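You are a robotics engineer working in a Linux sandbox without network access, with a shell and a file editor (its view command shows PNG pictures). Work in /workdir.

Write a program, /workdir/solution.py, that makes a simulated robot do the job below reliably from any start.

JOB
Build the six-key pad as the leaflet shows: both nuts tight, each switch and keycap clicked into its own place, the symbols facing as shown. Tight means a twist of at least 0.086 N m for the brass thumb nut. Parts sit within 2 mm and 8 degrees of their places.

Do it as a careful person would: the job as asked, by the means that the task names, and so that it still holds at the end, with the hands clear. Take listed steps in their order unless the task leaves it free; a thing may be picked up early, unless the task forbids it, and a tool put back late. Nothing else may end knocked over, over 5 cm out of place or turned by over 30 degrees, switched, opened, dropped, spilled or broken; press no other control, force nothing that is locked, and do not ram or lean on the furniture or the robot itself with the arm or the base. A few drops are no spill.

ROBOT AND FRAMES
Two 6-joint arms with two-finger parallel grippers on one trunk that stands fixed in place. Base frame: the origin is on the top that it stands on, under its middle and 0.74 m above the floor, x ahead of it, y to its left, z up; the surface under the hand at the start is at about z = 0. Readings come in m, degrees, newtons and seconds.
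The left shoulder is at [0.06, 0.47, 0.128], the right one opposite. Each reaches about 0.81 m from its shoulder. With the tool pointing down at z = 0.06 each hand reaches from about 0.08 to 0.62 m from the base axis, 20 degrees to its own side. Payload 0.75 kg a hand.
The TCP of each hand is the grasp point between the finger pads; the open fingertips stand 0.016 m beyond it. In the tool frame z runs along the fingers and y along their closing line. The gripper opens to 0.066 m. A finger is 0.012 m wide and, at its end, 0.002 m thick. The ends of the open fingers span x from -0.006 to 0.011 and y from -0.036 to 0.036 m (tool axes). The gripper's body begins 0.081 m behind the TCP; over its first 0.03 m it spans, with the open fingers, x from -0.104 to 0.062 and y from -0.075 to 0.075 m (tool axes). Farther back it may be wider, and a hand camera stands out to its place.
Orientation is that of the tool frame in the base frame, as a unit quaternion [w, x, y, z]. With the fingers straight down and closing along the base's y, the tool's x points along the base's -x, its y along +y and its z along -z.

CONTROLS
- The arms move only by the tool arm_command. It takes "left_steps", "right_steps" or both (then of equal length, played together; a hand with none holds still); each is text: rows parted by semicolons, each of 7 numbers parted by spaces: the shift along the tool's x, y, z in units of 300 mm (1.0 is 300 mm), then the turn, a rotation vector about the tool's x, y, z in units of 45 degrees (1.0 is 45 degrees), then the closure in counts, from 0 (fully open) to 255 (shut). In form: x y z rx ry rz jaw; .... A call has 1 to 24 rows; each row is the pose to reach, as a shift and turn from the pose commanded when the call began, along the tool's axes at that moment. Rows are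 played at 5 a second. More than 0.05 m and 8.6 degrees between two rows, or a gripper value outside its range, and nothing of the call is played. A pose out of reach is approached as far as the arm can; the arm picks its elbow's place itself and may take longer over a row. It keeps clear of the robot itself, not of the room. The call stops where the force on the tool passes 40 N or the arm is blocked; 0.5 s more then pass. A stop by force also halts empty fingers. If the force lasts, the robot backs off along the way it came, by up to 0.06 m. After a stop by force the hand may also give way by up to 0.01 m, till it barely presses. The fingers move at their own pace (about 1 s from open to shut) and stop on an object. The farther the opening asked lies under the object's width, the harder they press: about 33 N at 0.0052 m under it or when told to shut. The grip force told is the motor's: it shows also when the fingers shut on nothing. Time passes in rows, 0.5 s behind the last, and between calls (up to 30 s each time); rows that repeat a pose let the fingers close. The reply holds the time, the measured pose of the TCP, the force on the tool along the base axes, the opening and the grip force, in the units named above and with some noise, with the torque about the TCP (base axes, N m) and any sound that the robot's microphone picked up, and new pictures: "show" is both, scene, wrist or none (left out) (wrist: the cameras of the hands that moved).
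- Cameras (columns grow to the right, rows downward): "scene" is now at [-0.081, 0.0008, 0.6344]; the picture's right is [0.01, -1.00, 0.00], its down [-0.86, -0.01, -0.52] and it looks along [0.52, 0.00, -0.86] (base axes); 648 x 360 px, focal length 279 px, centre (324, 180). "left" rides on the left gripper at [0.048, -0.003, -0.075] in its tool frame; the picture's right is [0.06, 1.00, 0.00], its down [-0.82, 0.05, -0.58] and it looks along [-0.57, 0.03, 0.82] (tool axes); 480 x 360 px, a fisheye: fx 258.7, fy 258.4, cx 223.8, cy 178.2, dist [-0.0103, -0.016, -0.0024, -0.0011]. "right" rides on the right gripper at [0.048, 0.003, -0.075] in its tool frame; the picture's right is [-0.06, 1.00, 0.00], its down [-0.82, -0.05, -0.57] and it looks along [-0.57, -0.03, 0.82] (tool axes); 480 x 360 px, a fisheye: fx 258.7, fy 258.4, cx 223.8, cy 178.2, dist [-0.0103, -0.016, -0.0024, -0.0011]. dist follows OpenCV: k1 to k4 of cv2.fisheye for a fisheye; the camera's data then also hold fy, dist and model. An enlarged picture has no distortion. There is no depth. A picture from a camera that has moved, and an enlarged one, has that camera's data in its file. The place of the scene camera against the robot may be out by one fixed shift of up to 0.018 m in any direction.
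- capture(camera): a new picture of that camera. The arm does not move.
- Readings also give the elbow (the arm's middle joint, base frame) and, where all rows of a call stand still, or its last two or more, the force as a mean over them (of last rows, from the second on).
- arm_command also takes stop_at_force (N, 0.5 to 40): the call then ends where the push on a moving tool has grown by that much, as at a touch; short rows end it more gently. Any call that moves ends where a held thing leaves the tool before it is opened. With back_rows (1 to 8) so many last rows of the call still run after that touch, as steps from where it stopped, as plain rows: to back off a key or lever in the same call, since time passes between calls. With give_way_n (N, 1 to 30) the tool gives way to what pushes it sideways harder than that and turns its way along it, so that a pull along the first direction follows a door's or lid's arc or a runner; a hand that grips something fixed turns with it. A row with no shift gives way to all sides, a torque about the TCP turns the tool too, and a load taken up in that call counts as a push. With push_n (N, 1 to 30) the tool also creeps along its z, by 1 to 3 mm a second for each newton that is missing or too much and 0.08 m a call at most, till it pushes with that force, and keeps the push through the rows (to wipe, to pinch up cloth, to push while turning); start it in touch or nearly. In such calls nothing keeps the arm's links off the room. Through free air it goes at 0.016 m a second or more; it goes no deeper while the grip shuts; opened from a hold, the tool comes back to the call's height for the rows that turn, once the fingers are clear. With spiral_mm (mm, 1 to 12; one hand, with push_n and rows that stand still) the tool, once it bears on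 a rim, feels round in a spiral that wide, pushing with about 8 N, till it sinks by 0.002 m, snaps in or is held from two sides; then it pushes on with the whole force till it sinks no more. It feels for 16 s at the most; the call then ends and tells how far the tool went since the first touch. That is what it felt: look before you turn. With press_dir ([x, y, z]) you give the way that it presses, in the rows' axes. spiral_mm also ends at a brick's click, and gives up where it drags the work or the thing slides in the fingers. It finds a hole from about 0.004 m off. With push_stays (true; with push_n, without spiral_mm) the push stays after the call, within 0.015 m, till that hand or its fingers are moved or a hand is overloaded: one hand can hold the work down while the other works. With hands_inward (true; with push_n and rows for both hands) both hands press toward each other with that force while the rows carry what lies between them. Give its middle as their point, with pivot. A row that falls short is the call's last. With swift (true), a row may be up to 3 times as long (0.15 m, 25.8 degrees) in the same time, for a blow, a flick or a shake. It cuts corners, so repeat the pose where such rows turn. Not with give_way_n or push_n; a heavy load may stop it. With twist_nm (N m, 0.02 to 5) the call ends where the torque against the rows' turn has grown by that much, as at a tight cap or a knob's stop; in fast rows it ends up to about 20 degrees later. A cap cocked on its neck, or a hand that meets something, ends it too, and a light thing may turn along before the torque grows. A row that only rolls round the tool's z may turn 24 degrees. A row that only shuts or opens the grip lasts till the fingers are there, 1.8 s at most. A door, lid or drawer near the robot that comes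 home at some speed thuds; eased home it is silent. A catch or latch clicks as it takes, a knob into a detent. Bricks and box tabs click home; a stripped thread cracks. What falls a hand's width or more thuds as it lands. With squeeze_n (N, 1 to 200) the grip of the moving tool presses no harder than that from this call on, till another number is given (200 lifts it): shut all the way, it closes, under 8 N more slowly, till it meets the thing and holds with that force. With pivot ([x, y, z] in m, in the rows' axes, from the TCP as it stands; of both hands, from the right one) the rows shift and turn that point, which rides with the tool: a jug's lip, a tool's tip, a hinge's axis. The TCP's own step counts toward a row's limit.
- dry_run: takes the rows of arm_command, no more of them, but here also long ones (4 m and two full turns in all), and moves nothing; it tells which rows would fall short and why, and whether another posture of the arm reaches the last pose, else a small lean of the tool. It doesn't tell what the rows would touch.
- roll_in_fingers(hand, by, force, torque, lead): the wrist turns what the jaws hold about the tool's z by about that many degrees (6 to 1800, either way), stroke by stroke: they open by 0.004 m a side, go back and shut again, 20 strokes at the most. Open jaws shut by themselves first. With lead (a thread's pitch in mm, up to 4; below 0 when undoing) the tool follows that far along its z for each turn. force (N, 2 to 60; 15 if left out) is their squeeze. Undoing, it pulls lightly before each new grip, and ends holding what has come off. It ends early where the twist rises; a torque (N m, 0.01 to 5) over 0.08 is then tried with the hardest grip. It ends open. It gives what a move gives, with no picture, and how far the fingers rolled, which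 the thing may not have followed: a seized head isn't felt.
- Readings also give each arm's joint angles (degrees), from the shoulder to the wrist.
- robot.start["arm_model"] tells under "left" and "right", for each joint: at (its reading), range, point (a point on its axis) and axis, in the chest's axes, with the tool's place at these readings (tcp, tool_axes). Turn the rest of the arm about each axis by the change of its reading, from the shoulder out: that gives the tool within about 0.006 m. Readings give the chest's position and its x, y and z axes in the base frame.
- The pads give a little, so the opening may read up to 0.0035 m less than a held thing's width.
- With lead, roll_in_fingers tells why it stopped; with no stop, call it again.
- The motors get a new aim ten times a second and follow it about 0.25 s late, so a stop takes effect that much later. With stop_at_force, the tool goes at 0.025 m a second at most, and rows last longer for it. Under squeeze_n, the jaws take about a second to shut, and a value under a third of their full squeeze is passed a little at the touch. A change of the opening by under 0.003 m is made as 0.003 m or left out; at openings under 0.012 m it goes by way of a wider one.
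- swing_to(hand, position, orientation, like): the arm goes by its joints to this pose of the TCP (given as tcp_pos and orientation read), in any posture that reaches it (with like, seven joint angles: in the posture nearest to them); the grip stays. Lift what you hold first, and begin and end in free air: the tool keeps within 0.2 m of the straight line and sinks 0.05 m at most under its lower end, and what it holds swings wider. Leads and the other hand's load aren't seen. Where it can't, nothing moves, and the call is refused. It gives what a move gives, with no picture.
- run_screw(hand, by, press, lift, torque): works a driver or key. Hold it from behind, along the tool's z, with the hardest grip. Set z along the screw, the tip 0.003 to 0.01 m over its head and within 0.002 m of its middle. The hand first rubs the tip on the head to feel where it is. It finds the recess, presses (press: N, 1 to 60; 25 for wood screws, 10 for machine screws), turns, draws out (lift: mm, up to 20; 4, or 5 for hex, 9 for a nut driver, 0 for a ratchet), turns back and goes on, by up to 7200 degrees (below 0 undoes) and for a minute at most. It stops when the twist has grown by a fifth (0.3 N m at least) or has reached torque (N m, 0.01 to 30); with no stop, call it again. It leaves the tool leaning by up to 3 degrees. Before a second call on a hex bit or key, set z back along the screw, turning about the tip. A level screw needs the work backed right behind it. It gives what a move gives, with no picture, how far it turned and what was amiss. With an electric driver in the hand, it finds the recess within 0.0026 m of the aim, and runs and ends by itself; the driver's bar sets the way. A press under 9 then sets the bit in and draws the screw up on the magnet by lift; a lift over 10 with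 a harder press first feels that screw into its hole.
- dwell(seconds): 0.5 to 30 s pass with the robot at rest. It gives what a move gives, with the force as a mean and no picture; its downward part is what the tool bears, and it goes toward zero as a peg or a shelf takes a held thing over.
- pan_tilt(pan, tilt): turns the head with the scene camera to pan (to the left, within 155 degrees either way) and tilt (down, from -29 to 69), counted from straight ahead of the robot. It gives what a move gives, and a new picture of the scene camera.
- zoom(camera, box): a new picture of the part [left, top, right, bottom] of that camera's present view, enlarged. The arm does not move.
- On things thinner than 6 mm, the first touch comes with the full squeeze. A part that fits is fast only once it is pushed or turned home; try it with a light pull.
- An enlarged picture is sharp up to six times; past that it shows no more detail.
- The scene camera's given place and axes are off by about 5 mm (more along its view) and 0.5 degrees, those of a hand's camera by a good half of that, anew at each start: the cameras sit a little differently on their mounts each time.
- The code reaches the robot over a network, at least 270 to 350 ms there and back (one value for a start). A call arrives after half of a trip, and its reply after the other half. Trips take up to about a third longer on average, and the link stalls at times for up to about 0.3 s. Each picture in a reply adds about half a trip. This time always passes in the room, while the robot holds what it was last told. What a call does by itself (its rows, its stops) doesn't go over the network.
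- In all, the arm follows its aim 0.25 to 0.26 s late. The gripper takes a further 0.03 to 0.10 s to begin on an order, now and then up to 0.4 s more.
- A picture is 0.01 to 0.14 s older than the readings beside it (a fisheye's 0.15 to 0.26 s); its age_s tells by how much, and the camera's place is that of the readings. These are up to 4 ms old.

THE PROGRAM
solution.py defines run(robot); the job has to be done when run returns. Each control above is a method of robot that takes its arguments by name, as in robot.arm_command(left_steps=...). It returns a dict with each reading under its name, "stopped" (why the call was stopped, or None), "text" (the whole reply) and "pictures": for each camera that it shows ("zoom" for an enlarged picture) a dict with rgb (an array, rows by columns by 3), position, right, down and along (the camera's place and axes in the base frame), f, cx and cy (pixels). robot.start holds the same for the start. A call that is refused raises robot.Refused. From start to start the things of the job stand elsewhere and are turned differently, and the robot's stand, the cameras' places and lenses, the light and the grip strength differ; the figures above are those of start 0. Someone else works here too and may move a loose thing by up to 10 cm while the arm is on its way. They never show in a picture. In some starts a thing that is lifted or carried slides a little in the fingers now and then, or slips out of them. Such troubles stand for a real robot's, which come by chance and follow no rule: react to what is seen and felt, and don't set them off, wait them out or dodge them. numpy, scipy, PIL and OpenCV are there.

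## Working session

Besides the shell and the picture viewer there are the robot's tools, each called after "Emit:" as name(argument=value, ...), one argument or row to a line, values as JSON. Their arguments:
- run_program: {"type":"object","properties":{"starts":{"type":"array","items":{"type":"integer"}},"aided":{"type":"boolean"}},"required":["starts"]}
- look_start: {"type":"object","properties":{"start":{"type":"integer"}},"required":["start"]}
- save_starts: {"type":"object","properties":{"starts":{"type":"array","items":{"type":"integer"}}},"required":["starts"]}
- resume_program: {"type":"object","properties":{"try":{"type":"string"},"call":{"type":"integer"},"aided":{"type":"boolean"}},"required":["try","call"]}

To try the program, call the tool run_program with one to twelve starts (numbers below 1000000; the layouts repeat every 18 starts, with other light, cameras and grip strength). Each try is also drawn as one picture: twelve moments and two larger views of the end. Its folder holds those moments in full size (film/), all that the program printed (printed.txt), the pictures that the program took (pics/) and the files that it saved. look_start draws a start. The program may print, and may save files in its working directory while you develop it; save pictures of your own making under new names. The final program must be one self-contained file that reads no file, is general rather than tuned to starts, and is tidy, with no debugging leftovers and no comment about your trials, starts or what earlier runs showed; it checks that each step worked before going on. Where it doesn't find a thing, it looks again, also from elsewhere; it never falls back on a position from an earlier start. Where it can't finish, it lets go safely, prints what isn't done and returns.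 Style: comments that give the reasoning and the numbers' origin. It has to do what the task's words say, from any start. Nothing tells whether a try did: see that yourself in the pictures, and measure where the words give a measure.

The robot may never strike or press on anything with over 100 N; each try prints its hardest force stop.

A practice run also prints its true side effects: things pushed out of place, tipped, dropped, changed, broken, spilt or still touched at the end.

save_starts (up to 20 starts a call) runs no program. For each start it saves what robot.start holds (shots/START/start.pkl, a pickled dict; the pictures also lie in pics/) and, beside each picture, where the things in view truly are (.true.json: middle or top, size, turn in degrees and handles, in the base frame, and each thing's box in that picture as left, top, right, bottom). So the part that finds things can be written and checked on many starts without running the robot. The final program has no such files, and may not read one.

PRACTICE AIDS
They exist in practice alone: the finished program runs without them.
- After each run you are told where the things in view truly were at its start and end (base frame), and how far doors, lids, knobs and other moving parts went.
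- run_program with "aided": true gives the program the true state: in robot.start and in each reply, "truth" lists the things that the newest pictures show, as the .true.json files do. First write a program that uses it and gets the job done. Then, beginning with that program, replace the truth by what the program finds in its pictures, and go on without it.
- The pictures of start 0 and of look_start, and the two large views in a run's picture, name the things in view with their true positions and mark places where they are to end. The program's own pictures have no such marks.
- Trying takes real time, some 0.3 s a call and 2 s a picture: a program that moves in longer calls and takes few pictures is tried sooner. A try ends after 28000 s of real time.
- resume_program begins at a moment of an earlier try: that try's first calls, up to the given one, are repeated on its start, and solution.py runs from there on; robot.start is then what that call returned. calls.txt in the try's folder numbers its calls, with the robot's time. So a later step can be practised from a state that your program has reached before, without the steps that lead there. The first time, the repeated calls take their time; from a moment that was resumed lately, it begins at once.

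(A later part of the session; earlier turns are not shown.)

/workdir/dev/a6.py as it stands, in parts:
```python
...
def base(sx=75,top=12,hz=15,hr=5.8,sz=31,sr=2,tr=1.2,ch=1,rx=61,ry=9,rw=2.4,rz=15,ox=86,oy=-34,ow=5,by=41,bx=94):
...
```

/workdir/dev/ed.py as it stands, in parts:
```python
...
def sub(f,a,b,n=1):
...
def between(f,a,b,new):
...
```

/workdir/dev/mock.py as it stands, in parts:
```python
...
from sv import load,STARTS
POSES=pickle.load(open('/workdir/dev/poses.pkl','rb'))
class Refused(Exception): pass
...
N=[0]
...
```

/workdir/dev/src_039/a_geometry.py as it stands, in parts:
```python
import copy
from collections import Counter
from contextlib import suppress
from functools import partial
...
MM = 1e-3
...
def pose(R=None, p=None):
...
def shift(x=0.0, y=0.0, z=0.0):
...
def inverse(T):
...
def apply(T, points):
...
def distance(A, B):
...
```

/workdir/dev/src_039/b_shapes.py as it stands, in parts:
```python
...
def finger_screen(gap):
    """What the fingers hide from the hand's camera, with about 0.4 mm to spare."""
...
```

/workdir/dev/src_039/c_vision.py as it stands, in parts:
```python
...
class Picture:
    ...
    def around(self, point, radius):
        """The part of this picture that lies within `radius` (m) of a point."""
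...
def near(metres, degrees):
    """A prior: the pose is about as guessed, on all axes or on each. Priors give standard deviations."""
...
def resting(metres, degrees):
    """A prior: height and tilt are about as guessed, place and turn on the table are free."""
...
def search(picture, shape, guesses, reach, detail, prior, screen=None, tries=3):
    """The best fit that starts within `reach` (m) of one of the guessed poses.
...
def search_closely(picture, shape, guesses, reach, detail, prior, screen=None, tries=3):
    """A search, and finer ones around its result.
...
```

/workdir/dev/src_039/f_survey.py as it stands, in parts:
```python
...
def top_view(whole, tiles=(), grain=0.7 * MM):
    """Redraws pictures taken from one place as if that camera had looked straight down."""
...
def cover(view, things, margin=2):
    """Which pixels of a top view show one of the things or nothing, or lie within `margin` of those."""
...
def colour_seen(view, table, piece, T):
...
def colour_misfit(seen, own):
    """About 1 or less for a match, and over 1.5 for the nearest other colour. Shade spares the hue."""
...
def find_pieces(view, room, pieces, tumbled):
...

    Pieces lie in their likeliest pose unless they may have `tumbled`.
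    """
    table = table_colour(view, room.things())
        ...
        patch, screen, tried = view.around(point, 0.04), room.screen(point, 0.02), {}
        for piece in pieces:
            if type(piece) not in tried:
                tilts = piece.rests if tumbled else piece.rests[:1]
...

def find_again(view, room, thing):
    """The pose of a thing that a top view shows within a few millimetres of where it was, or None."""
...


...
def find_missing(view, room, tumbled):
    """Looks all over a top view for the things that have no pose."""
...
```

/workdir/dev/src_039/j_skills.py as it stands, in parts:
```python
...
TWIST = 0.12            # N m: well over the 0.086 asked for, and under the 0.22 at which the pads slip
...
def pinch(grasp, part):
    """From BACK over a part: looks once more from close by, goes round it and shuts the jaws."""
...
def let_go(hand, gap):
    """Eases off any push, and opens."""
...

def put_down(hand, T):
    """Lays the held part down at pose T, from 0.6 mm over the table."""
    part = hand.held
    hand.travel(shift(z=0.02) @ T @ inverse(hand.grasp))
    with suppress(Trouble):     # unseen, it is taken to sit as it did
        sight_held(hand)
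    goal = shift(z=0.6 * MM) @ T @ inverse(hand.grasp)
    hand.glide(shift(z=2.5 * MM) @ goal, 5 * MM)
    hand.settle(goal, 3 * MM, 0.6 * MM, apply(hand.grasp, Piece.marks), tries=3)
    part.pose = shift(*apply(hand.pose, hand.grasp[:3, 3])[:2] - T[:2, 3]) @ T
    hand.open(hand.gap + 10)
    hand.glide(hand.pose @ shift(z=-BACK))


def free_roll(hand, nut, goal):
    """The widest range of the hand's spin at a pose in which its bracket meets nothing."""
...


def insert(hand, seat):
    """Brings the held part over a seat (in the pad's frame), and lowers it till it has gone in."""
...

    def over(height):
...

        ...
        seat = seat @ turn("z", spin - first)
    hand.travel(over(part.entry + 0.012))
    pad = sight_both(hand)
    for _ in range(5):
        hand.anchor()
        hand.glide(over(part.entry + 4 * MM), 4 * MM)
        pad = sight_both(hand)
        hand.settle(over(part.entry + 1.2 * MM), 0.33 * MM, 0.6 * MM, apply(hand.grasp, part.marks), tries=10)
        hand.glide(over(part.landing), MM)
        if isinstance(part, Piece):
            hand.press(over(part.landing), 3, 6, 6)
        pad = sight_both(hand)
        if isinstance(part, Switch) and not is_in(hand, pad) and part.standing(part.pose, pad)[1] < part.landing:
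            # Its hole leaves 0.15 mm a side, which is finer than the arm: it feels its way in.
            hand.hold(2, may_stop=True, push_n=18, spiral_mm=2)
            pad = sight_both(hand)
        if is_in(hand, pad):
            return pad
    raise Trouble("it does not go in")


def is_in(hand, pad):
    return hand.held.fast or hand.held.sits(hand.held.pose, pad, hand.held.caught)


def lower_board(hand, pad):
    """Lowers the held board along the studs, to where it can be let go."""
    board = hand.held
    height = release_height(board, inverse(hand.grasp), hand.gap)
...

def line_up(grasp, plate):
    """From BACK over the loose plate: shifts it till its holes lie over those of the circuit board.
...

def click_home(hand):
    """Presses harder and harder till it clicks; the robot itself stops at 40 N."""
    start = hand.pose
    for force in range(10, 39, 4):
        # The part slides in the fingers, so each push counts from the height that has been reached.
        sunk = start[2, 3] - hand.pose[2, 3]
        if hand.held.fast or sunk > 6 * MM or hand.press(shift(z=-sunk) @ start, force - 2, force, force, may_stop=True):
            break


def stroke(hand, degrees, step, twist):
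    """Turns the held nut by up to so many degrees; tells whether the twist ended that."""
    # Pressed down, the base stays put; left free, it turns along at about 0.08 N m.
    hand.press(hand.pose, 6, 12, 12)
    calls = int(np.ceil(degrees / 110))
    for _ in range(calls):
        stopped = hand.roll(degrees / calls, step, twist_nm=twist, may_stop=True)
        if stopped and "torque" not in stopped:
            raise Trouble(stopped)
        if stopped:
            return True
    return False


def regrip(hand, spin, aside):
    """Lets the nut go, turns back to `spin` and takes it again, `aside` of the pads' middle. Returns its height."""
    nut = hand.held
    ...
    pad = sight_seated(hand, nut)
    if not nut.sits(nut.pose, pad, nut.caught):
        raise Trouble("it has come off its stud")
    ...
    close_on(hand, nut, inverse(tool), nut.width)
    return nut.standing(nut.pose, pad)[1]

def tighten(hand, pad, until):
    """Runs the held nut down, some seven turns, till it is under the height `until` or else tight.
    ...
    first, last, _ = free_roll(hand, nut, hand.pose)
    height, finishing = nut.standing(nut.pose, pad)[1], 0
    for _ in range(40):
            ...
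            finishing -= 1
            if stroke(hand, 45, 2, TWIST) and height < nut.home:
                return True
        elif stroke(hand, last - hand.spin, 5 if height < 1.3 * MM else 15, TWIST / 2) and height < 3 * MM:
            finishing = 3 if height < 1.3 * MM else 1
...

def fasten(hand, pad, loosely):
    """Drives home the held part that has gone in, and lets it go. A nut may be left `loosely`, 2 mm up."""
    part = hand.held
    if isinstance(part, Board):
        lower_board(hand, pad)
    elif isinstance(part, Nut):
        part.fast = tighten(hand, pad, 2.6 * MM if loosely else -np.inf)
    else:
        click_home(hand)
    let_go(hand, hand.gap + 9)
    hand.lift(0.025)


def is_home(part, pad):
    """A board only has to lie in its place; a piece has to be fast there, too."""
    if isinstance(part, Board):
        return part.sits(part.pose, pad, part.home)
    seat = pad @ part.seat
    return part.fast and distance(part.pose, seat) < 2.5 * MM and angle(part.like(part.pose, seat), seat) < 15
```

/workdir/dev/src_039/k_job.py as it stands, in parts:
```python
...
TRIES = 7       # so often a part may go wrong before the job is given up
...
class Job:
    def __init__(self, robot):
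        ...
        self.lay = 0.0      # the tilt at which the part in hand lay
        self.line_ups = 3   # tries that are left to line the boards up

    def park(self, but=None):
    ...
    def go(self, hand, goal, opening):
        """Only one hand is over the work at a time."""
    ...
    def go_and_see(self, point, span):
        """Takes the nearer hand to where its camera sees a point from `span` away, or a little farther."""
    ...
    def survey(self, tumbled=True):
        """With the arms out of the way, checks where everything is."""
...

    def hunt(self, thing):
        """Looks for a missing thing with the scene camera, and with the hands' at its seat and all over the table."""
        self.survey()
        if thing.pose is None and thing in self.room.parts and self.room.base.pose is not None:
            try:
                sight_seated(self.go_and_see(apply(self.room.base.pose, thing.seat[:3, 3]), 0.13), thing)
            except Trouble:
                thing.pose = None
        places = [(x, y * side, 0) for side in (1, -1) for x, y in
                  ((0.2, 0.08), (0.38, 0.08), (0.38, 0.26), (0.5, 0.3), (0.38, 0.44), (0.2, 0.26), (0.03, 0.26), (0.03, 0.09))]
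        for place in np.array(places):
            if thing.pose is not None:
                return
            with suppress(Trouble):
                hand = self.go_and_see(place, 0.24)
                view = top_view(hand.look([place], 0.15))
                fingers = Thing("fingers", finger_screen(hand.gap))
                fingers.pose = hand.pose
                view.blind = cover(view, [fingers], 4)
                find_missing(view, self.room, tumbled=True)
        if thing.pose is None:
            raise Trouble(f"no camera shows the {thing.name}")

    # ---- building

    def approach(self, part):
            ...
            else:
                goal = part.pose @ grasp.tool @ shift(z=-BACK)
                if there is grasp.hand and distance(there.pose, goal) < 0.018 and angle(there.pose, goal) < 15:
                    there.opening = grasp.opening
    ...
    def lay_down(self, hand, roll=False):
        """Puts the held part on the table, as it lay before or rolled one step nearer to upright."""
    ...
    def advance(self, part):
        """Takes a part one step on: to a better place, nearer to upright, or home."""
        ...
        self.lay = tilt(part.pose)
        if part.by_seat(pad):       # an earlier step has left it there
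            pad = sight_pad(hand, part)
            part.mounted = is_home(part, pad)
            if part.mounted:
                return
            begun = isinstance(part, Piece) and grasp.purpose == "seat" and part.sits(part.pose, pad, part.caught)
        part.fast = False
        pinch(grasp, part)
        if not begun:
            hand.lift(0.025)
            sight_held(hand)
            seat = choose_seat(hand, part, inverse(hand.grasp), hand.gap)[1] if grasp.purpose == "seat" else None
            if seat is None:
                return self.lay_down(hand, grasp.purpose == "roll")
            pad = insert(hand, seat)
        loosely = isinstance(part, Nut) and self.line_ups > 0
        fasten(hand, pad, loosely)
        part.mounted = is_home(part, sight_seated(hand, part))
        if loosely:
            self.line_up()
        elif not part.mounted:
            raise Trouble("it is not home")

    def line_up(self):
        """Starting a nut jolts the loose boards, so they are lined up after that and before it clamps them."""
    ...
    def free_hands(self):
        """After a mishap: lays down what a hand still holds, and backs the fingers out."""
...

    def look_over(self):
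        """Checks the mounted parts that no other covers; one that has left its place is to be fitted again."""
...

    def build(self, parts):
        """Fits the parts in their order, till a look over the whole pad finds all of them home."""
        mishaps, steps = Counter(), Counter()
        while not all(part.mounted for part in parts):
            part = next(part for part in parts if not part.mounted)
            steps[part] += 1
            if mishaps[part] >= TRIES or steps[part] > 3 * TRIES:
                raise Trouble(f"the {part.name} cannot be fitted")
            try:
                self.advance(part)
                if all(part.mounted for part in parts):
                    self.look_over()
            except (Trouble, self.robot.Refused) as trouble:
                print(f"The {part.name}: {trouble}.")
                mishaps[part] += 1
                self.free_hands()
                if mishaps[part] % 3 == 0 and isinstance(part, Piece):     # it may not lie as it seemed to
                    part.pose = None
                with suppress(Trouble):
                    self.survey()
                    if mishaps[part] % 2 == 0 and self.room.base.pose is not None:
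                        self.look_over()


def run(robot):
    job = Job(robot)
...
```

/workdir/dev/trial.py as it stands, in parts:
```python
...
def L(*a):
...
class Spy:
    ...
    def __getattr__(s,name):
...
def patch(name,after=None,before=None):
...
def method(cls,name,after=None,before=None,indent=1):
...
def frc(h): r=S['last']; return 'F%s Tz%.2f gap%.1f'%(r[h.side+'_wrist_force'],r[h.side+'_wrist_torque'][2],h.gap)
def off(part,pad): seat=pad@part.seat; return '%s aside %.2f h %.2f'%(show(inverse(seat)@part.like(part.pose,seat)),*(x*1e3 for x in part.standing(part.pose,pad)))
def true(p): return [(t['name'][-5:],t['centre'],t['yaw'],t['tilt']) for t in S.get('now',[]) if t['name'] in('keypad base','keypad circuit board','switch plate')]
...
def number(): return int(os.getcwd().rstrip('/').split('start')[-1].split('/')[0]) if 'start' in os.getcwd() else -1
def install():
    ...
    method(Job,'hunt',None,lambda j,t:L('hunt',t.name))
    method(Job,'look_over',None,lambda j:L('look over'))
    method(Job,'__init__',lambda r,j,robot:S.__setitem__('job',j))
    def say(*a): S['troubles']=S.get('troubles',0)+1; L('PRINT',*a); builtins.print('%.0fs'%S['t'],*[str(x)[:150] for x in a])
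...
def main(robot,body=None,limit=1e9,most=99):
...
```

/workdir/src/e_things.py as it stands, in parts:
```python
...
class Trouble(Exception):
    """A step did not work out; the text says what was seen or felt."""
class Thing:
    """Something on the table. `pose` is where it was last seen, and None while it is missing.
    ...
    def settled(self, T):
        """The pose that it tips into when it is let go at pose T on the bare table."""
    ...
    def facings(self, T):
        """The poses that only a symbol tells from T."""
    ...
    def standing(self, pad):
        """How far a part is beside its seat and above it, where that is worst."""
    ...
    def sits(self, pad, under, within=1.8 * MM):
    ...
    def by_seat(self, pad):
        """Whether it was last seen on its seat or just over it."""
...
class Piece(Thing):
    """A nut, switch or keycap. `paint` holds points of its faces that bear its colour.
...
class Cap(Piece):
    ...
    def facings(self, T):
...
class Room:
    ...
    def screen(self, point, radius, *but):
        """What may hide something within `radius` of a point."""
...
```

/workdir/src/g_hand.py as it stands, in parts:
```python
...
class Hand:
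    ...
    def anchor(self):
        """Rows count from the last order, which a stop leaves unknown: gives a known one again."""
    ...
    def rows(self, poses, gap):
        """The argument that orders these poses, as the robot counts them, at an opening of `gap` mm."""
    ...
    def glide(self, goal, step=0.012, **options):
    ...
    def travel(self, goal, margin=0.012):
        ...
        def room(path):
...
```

```bash
cd /workdir; cat > /tmp/ed2.py <<'EOF'
import sys; sys.path.insert(0,'/workdir/dev')
from ed import *
f='/workdir/src/f_survey.py'
sub(f,'''    Pieces lie in their likeliest pose unless they may have `tumbled`.
''','''    Pieces lie in their likeliest pose unless they may have `tumbled`; fallen onto something, they may lie anyhow.
''')
between(f,'        for piece in pieces:\n            if type(piece) not in tried','def find_again','''        anyhow = tumbled and level > 4 * MM
        for piece in pieces:
            if type(piece) not in tried:
                tilts = piece.rests if tumbled else piece.rests[:1]
                guesses = [T for z in {0.0, level} for T in piece.guesses(point, z, tilts)]
                fit = search(patch, piece.blank, guesses, 12 * MM, 0.8 * MM, resting(MM, 1.5), screen)
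                if anyhow and fit.share < 0.8:
                    guesses = piece.guesses(point, level - 3 * MM, range(0, 180, 20))
                    fit = max(fit, search(patch, piece.blank, guesses, 12 * MM, 0.8 * MM, near(4 * MM, 10), screen, 6),
                              key=lambda found: found.share)
                twice = any(kind is type(piece) and distance(T, fit.pose) < 5 * MM for kind, T in known)
                known.append((type(piece), fit.pose))
                tried[type(piece)] = fit.pose, colour_seen(view, table, piece, fit.pose), 4 * (1 - fit.share + twice)
        found = [tried[type(piece)] for piece in pieces]
        costs.append([cost + colour_misfit(colour, piece.colour) + sum(distance(T, bad) < 8 * MM for bad in piece.bad_leads)
                      for piece, (T, colour, cost) in zip(pieces, found)])
        poses.append([T for T, _, _ in found])
    costs = np.reshape(costs, (-1, len(pieces))).clip(None, 3.5)
    for i, k in zip(*linear_sum_assignment(costs)):
        if costs[i, k] < 3.5:
            piece, T = pieces[k], poses[i][k]
            piece.pose = search_closely(view.around(T[:3, 3], 0.03), piece.shape, piece.facings(T), 3 * MM, 0.7 * MM,
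                                        resting(MM, 1.5), room.screen(T[:3, 3], 0.02), tries=4).pose


''')

j='/workdir/src/j_skills.py'
between(j,'def put_down(','def free_roll','''def put_down(hand, T):
    """Lays the held part down at pose T, from 0.6 mm over the table."""
    part = hand.held
    hand.travel(shift(z=0.02) @ T @ inverse(hand.grasp))
    with suppress(Trouble):     # unseen, it is taken to sit as it did
        sight_held(hand)
    goal = shift(z=0.6 * MM) @ T @ inverse(hand.grasp)
    hand.glide(shift(z=2.5 * MM) @ goal, 5 * MM)
    hand.settle(goal, 3 * MM, 0.6 * MM, apply(hand.grasp, Piece.marks), tries=3)
    part.pose = part.settled(hand.pose @ hand.grasp)
    hand.open(hand.gap + 10)
    hand.glide(hand.pose @ shift(z=-BACK))


''')
between(j,'    hand.travel(over(part.entry + 0.012))','def lower_board','''    hand.travel(over(part.entry + 0.012))
    pad = sight_both(hand)
    for _ in range(5):
        if isinstance(part, Cap):       # it has 2 mm to spare beside its neighbour
            hand.settle(over((CAP_HEIGHT + 2.5) * MM), MM, 1.5 * MM, apply(hand.grasp, part.marks), tries=4)
        hand.anchor()
        hand.glide(over(part.entry + 4 * MM), 4 * MM)
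        pad = sight_both(hand)
        hand.settle(over(part.entry + 1.2 * MM), 0.33 * MM, 0.6 * MM, apply(hand.grasp, part.marks), tries=10)
        hand.glide(over(part.landing), MM)
        if isinstance(part, Piece):
            hand.press(over(part.landing), 3, 6, 6)
        pad = sight_both(hand)
        if isinstance(part, Switch) and not is_in(part, pad) and part.standing(pad)[1] < part.landing:
            # Its hole leaves 0.15 mm a side, which is finer than the arm: it feels its way in.
            hand.hold(2, may_stop=True, push_n=18, spiral_mm=2)
            pad = sight_both(hand)
        if is_in(part, pad):
            return pad
    raise Trouble("it does not go in")


def is_in(part, pad):
    return part.fast or part.sits(pad, part.caught)


''')
between(j,'def click_home(','def stroke','''def click_home(hand):
    """Presses harder and harder till it clicks; the robot itself stops at 40 N."""
    part, start = hand.held, hand.pose
    for force in range(10, 39, 4):
        # The part slides in the fingers, so each push counts from the height that has been reached.
        sunk, squeeze = start[2, 3] - hand.pose[2, 3], max(part.squeeze, 1.5 * force)
        if part.fast or sunk > 6 * MM:
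            break
        if hand.press(shift(z=-sunk) @ start, force - 2, force, force, may_stop=True, squeeze_n=squeeze):
            break
    part.pushes += not part.fast


def tamp(hand, cap):
    """Presses home a keycap that slid in the pads, with the shut fingertips on its top."""
    top = pose(hand.pose[:3, :3], apply(cap.pose, (0, 0, CAP_HEIGHT * MM)))
    hand.open(0)
    hand.settle(shift(z=2 * MM) @ top, MM, MM)
    hand.glide(top, MM)
    hand.held, hand.grasp = cap, inverse(hand.pose) @ cap.pose
    click_home(hand)
    hand.held = None
    hand.lift(0.025)


''')
sub(j,'if not nut.sits(nut.pose, pad, nut.caught):','if not nut.sits(pad, nut.caught):')
sub(j,'return nut.standing(nut.pose, pad)[1]','return nut.standing(pad)[1]')
sub(j,'height, finishing = nut.standing(nut.pose, pad)[1], 0','height, finishing, stops = nut.standing(pad)[1], 0, 0')
sub(j,'''            if stroke(hand, 45, 2, TWIST) and height < nut.home:
                return True
''','''            # Each further stop in a row makes it likelier that the height is misjudged than that the thread binds.
            stops = stops + 1 if stroke(hand, 45, 2, TWIST) else 0
            if stops and height < nut.home * min(stops, 3):
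                return True
''')
between(j,'def fasten(',None,'''def fasten(hand, pad, loosely):
    """Drives home the held part that has gone in, and lets it go. A nut may be left `loosely`, 2 mm up."""
    part = hand.held
    if isinstance(part, Board):
        lower_board(hand, pad)
    elif isinstance(part, Nut):
        part.fast = tighten(hand, pad, 2.6 * MM if loosely else -np.inf)
    else:
        click_home(hand)
    let_go(hand, hand.gap + 9)
    hand.lift(0.025)
    if isinstance(part, Cap) and not part.fast and part.sits(sight_seated(hand, part), part.caught):
        tamp(hand, part)


def lies_home(part, pad):
    """Whether a part that has not clicked in or come tight is done all the same.

    A board only has to lie in its place. A click may go unheard, as when the part has dropped in.
    """
    return part.sits(pad, part.home) and (isinstance(part, Board) or part.pushes >= 3)
''')

k='/workdir/src/k_job.py'
sub(k,'''        self.line_ups = 3   # tries that are left to line the boards up
''','''        self.aim = DOWN     # the tool's pose at the grasp that was chosen last
        self.line_ups = 3   # tries that are left to line the boards up
''')
between(k,'    def hunt(','    # ---- building','''    def hunt(self, thing):
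        """Looks for a missing thing with the scene camera, and with the hands' at its seat and all over the table."""
        self.survey()
        places = [((x, y * side, 0), 0.24, 0.15) for side in (1, -1) for x, y in
                  ((0.2, 0.08), (0.38, 0.08), (0.38, 0.26), (0.5, 0.3), (0.38, 0.44), (0.2, 0.26), (0.03, 0.26), (0.03, 0.09))]
        if thing.seat is not None and self.room.base.pose is not None:
            places.insert(0, (apply(self.room.base.pose, thing.seat[:3, 3]), 0.15, 0.06))
        for place, span, radius in places:
            if thing.pose is not None:
                return
            with suppress(Trouble):
                hand = self.go_and_see(np.array(place), span)
                view = top_view(hand.look([place], radius))
                fingers = Thing("fingers", finger_screen(hand.gap))
                fingers.pose = hand.pose
                view.blind = cover(view, [fingers], 4)
                find_missing(view, self.room, tumbled=True)
        if thing.pose is None:
            thing.bad_leads.clear()
            raise Trouble(f"no camera shows the {thing.name}")

''')
sub(k,'''                goal = part.pose @ grasp.tool @ shift(z=-BACK)
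''','''                self.aim = part.pose @ grasp.tool
                goal = self.aim @ shift(z=-BACK)
''')
between(k,'        if part.by_seat(pad):       # an earlier','    def line_up(self)','''        if part.by_seat(pad):       # an earlier step has left it there
            pad = sight_pad(hand, part)
            part.mounted = lies_home(part, pad)
            if part.mounted:
                return
            begun = isinstance(part, Piece) and grasp.purpose == "seat" and part.sits(pad, part.caught, 4 * MM)
        pinch(grasp, part)
        if not begun:
            hand.lift(0.025)
            sight_held(hand)
            seat = choose_seat(hand, part, inverse(hand.grasp), hand.gap)[1] if grasp.purpose == "seat" else None
            if seat is None:
                return self.lay_down(hand, grasp.purpose == "roll")
            pad = insert(hand, seat)
        loosely = isinstance(part, Nut) and self.line_ups > 0
        fasten(hand, pad, loosely)
        part.mounted = part.fast or lies_home(part, sight_seated(hand, part))
        if loosely:
            self.line_up()
        elif not part.mounted:
            raise Trouble("it is not home")

''')
between(k,'    def look_over(','def run(robot)','''    def build(self, parts):
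        """Fits the parts in their order. After a mishap, it sees anew where all things are."""
        for part in parts:
            mishaps = steps = 0
            while not part.mounted:
                steps += 1
                if mishaps >= TRIES or steps > 3 * TRIES:
                    raise Trouble(f"the {part.name} cannot be fitted")
                try:
                    self.advance(part)
                except (Trouble, self.robot.Refused) as trouble:
                    print(f"The {part.name}: {trouble}.")
                    mishaps += 1
                    self.free_hands()
                    part.mounted = part.fast
                    part.bad_grasps.append(self.aim)
                    if mishaps % 3 == 0 and isinstance(part, Piece):     # it may not lie as it seemed to
                        part.pose = None
                    with suppress(Trouble):
                        self.survey()


''')
sub('/workdir/src/a_geometry.py','from collections import Counter\n','')
t='/workdir/dev/trial.py'
sub(t,'part.standing(part.pose,pad)','part.standing(pad)')
sub(t,"    method(Job,'look_over',None,lambda j:L('look over'))\n","    patch('tamp',lambda r,h,c:L('TAMP',c.fast))\n")
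EOF
python /tmp/ed2.py; grep -n "Counter" src/*.py; cd dev; (OMP_NUM_THREADS=1 timeout 500 python mock.py 113 > /tmp/m1.txt 2>&1 &); OMP_NUM_THREADS=1 timeout 500 python mock.py 103; sleep 20; cat /tmp/m1.txt
```

```text
left 8 right 8 done 103 sim 1576 s, real 73 s, cpu 73 s, calls 1092
left 4 right 8 done 113 sim 1630 s, real 74 s, cpu 74 s, calls 1153
```

```bash
cd /workdir; cat > dev/e7.py <<'EOF'
"""stress test: opens the jaws at random moments of a carry, and withholds the push on one cap"""
import trial, random
from trial import *
def body(R, rate=0.17, tamps=True):
    n=number(); rnd=random.Random(n); D={'at':None,'count':0}
    o=j_skills.close_on
    def close(hand,part,grasp,width):
        o(hand,part,grasp,width); D['at']=None
        if not part.by_seat(hand.room.base.pose) and rnd.random()<rate and D['count']<5: D['at']=S['t']+rnd.uniform(1,30); D['hand']=hand
    j_skills.close_on=k_job.close_on=close
    send=Spy.__getattr__(R,'arm_command')
    def cmd(**k):
        h=D.get('hand')
        if D['at'] is None or S['t']<D['at'] or h.held is None or h.side+'_steps' not in k: return send(**k)
        p=h.held; T=h.pose@h.grasp; seat=h.room.base.pose@p.seat; D['at']=None
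        if distance(T,seat)<p.entry+2*MM: return send(**k)
        key=h.side+'_steps'; rows=k[key].split(';'); rows=rows[:rnd.randint(1,len(rows))]
        send(**{key:';'.join(rows)})
        send(**{key:'0 0 0 0 0 0 %d'%round(255*(1-(h.gap+6)/66))})
        r=send(**{key:'0 0 0 0 0 0 255'}); r['stopped']='INJECTED drop'; D['count']+=1
        L('DROP',p.name,'tcp',r[h.side+'_tcp_pos'])
        return r
    R.__dict__['arm_command']=cmd
    c=j_skills.click_home; victim=rnd.choice(list(CAPS)); done=[]
    def click(hand):
        if tamps and n%2==0 and hand.held.name.startswith(victim) and not done: done.append(1); L('WITHHELD'); return
        c(hand)
    j_skills.click_home=click
    k_job.run(R)
EOF
cat > solution.py <<'EOF'
import sys
sys.path.insert(0,'/workdir/dev')
def run(robot):
    import trial, e7
    trial.main(robot,e7.body,limit=4200,most=20)
EOF
cp -r src dev/src_042; ls dev/STOP
```

```text
ls: cannot access 'dev/STOP': No such file or directory
```

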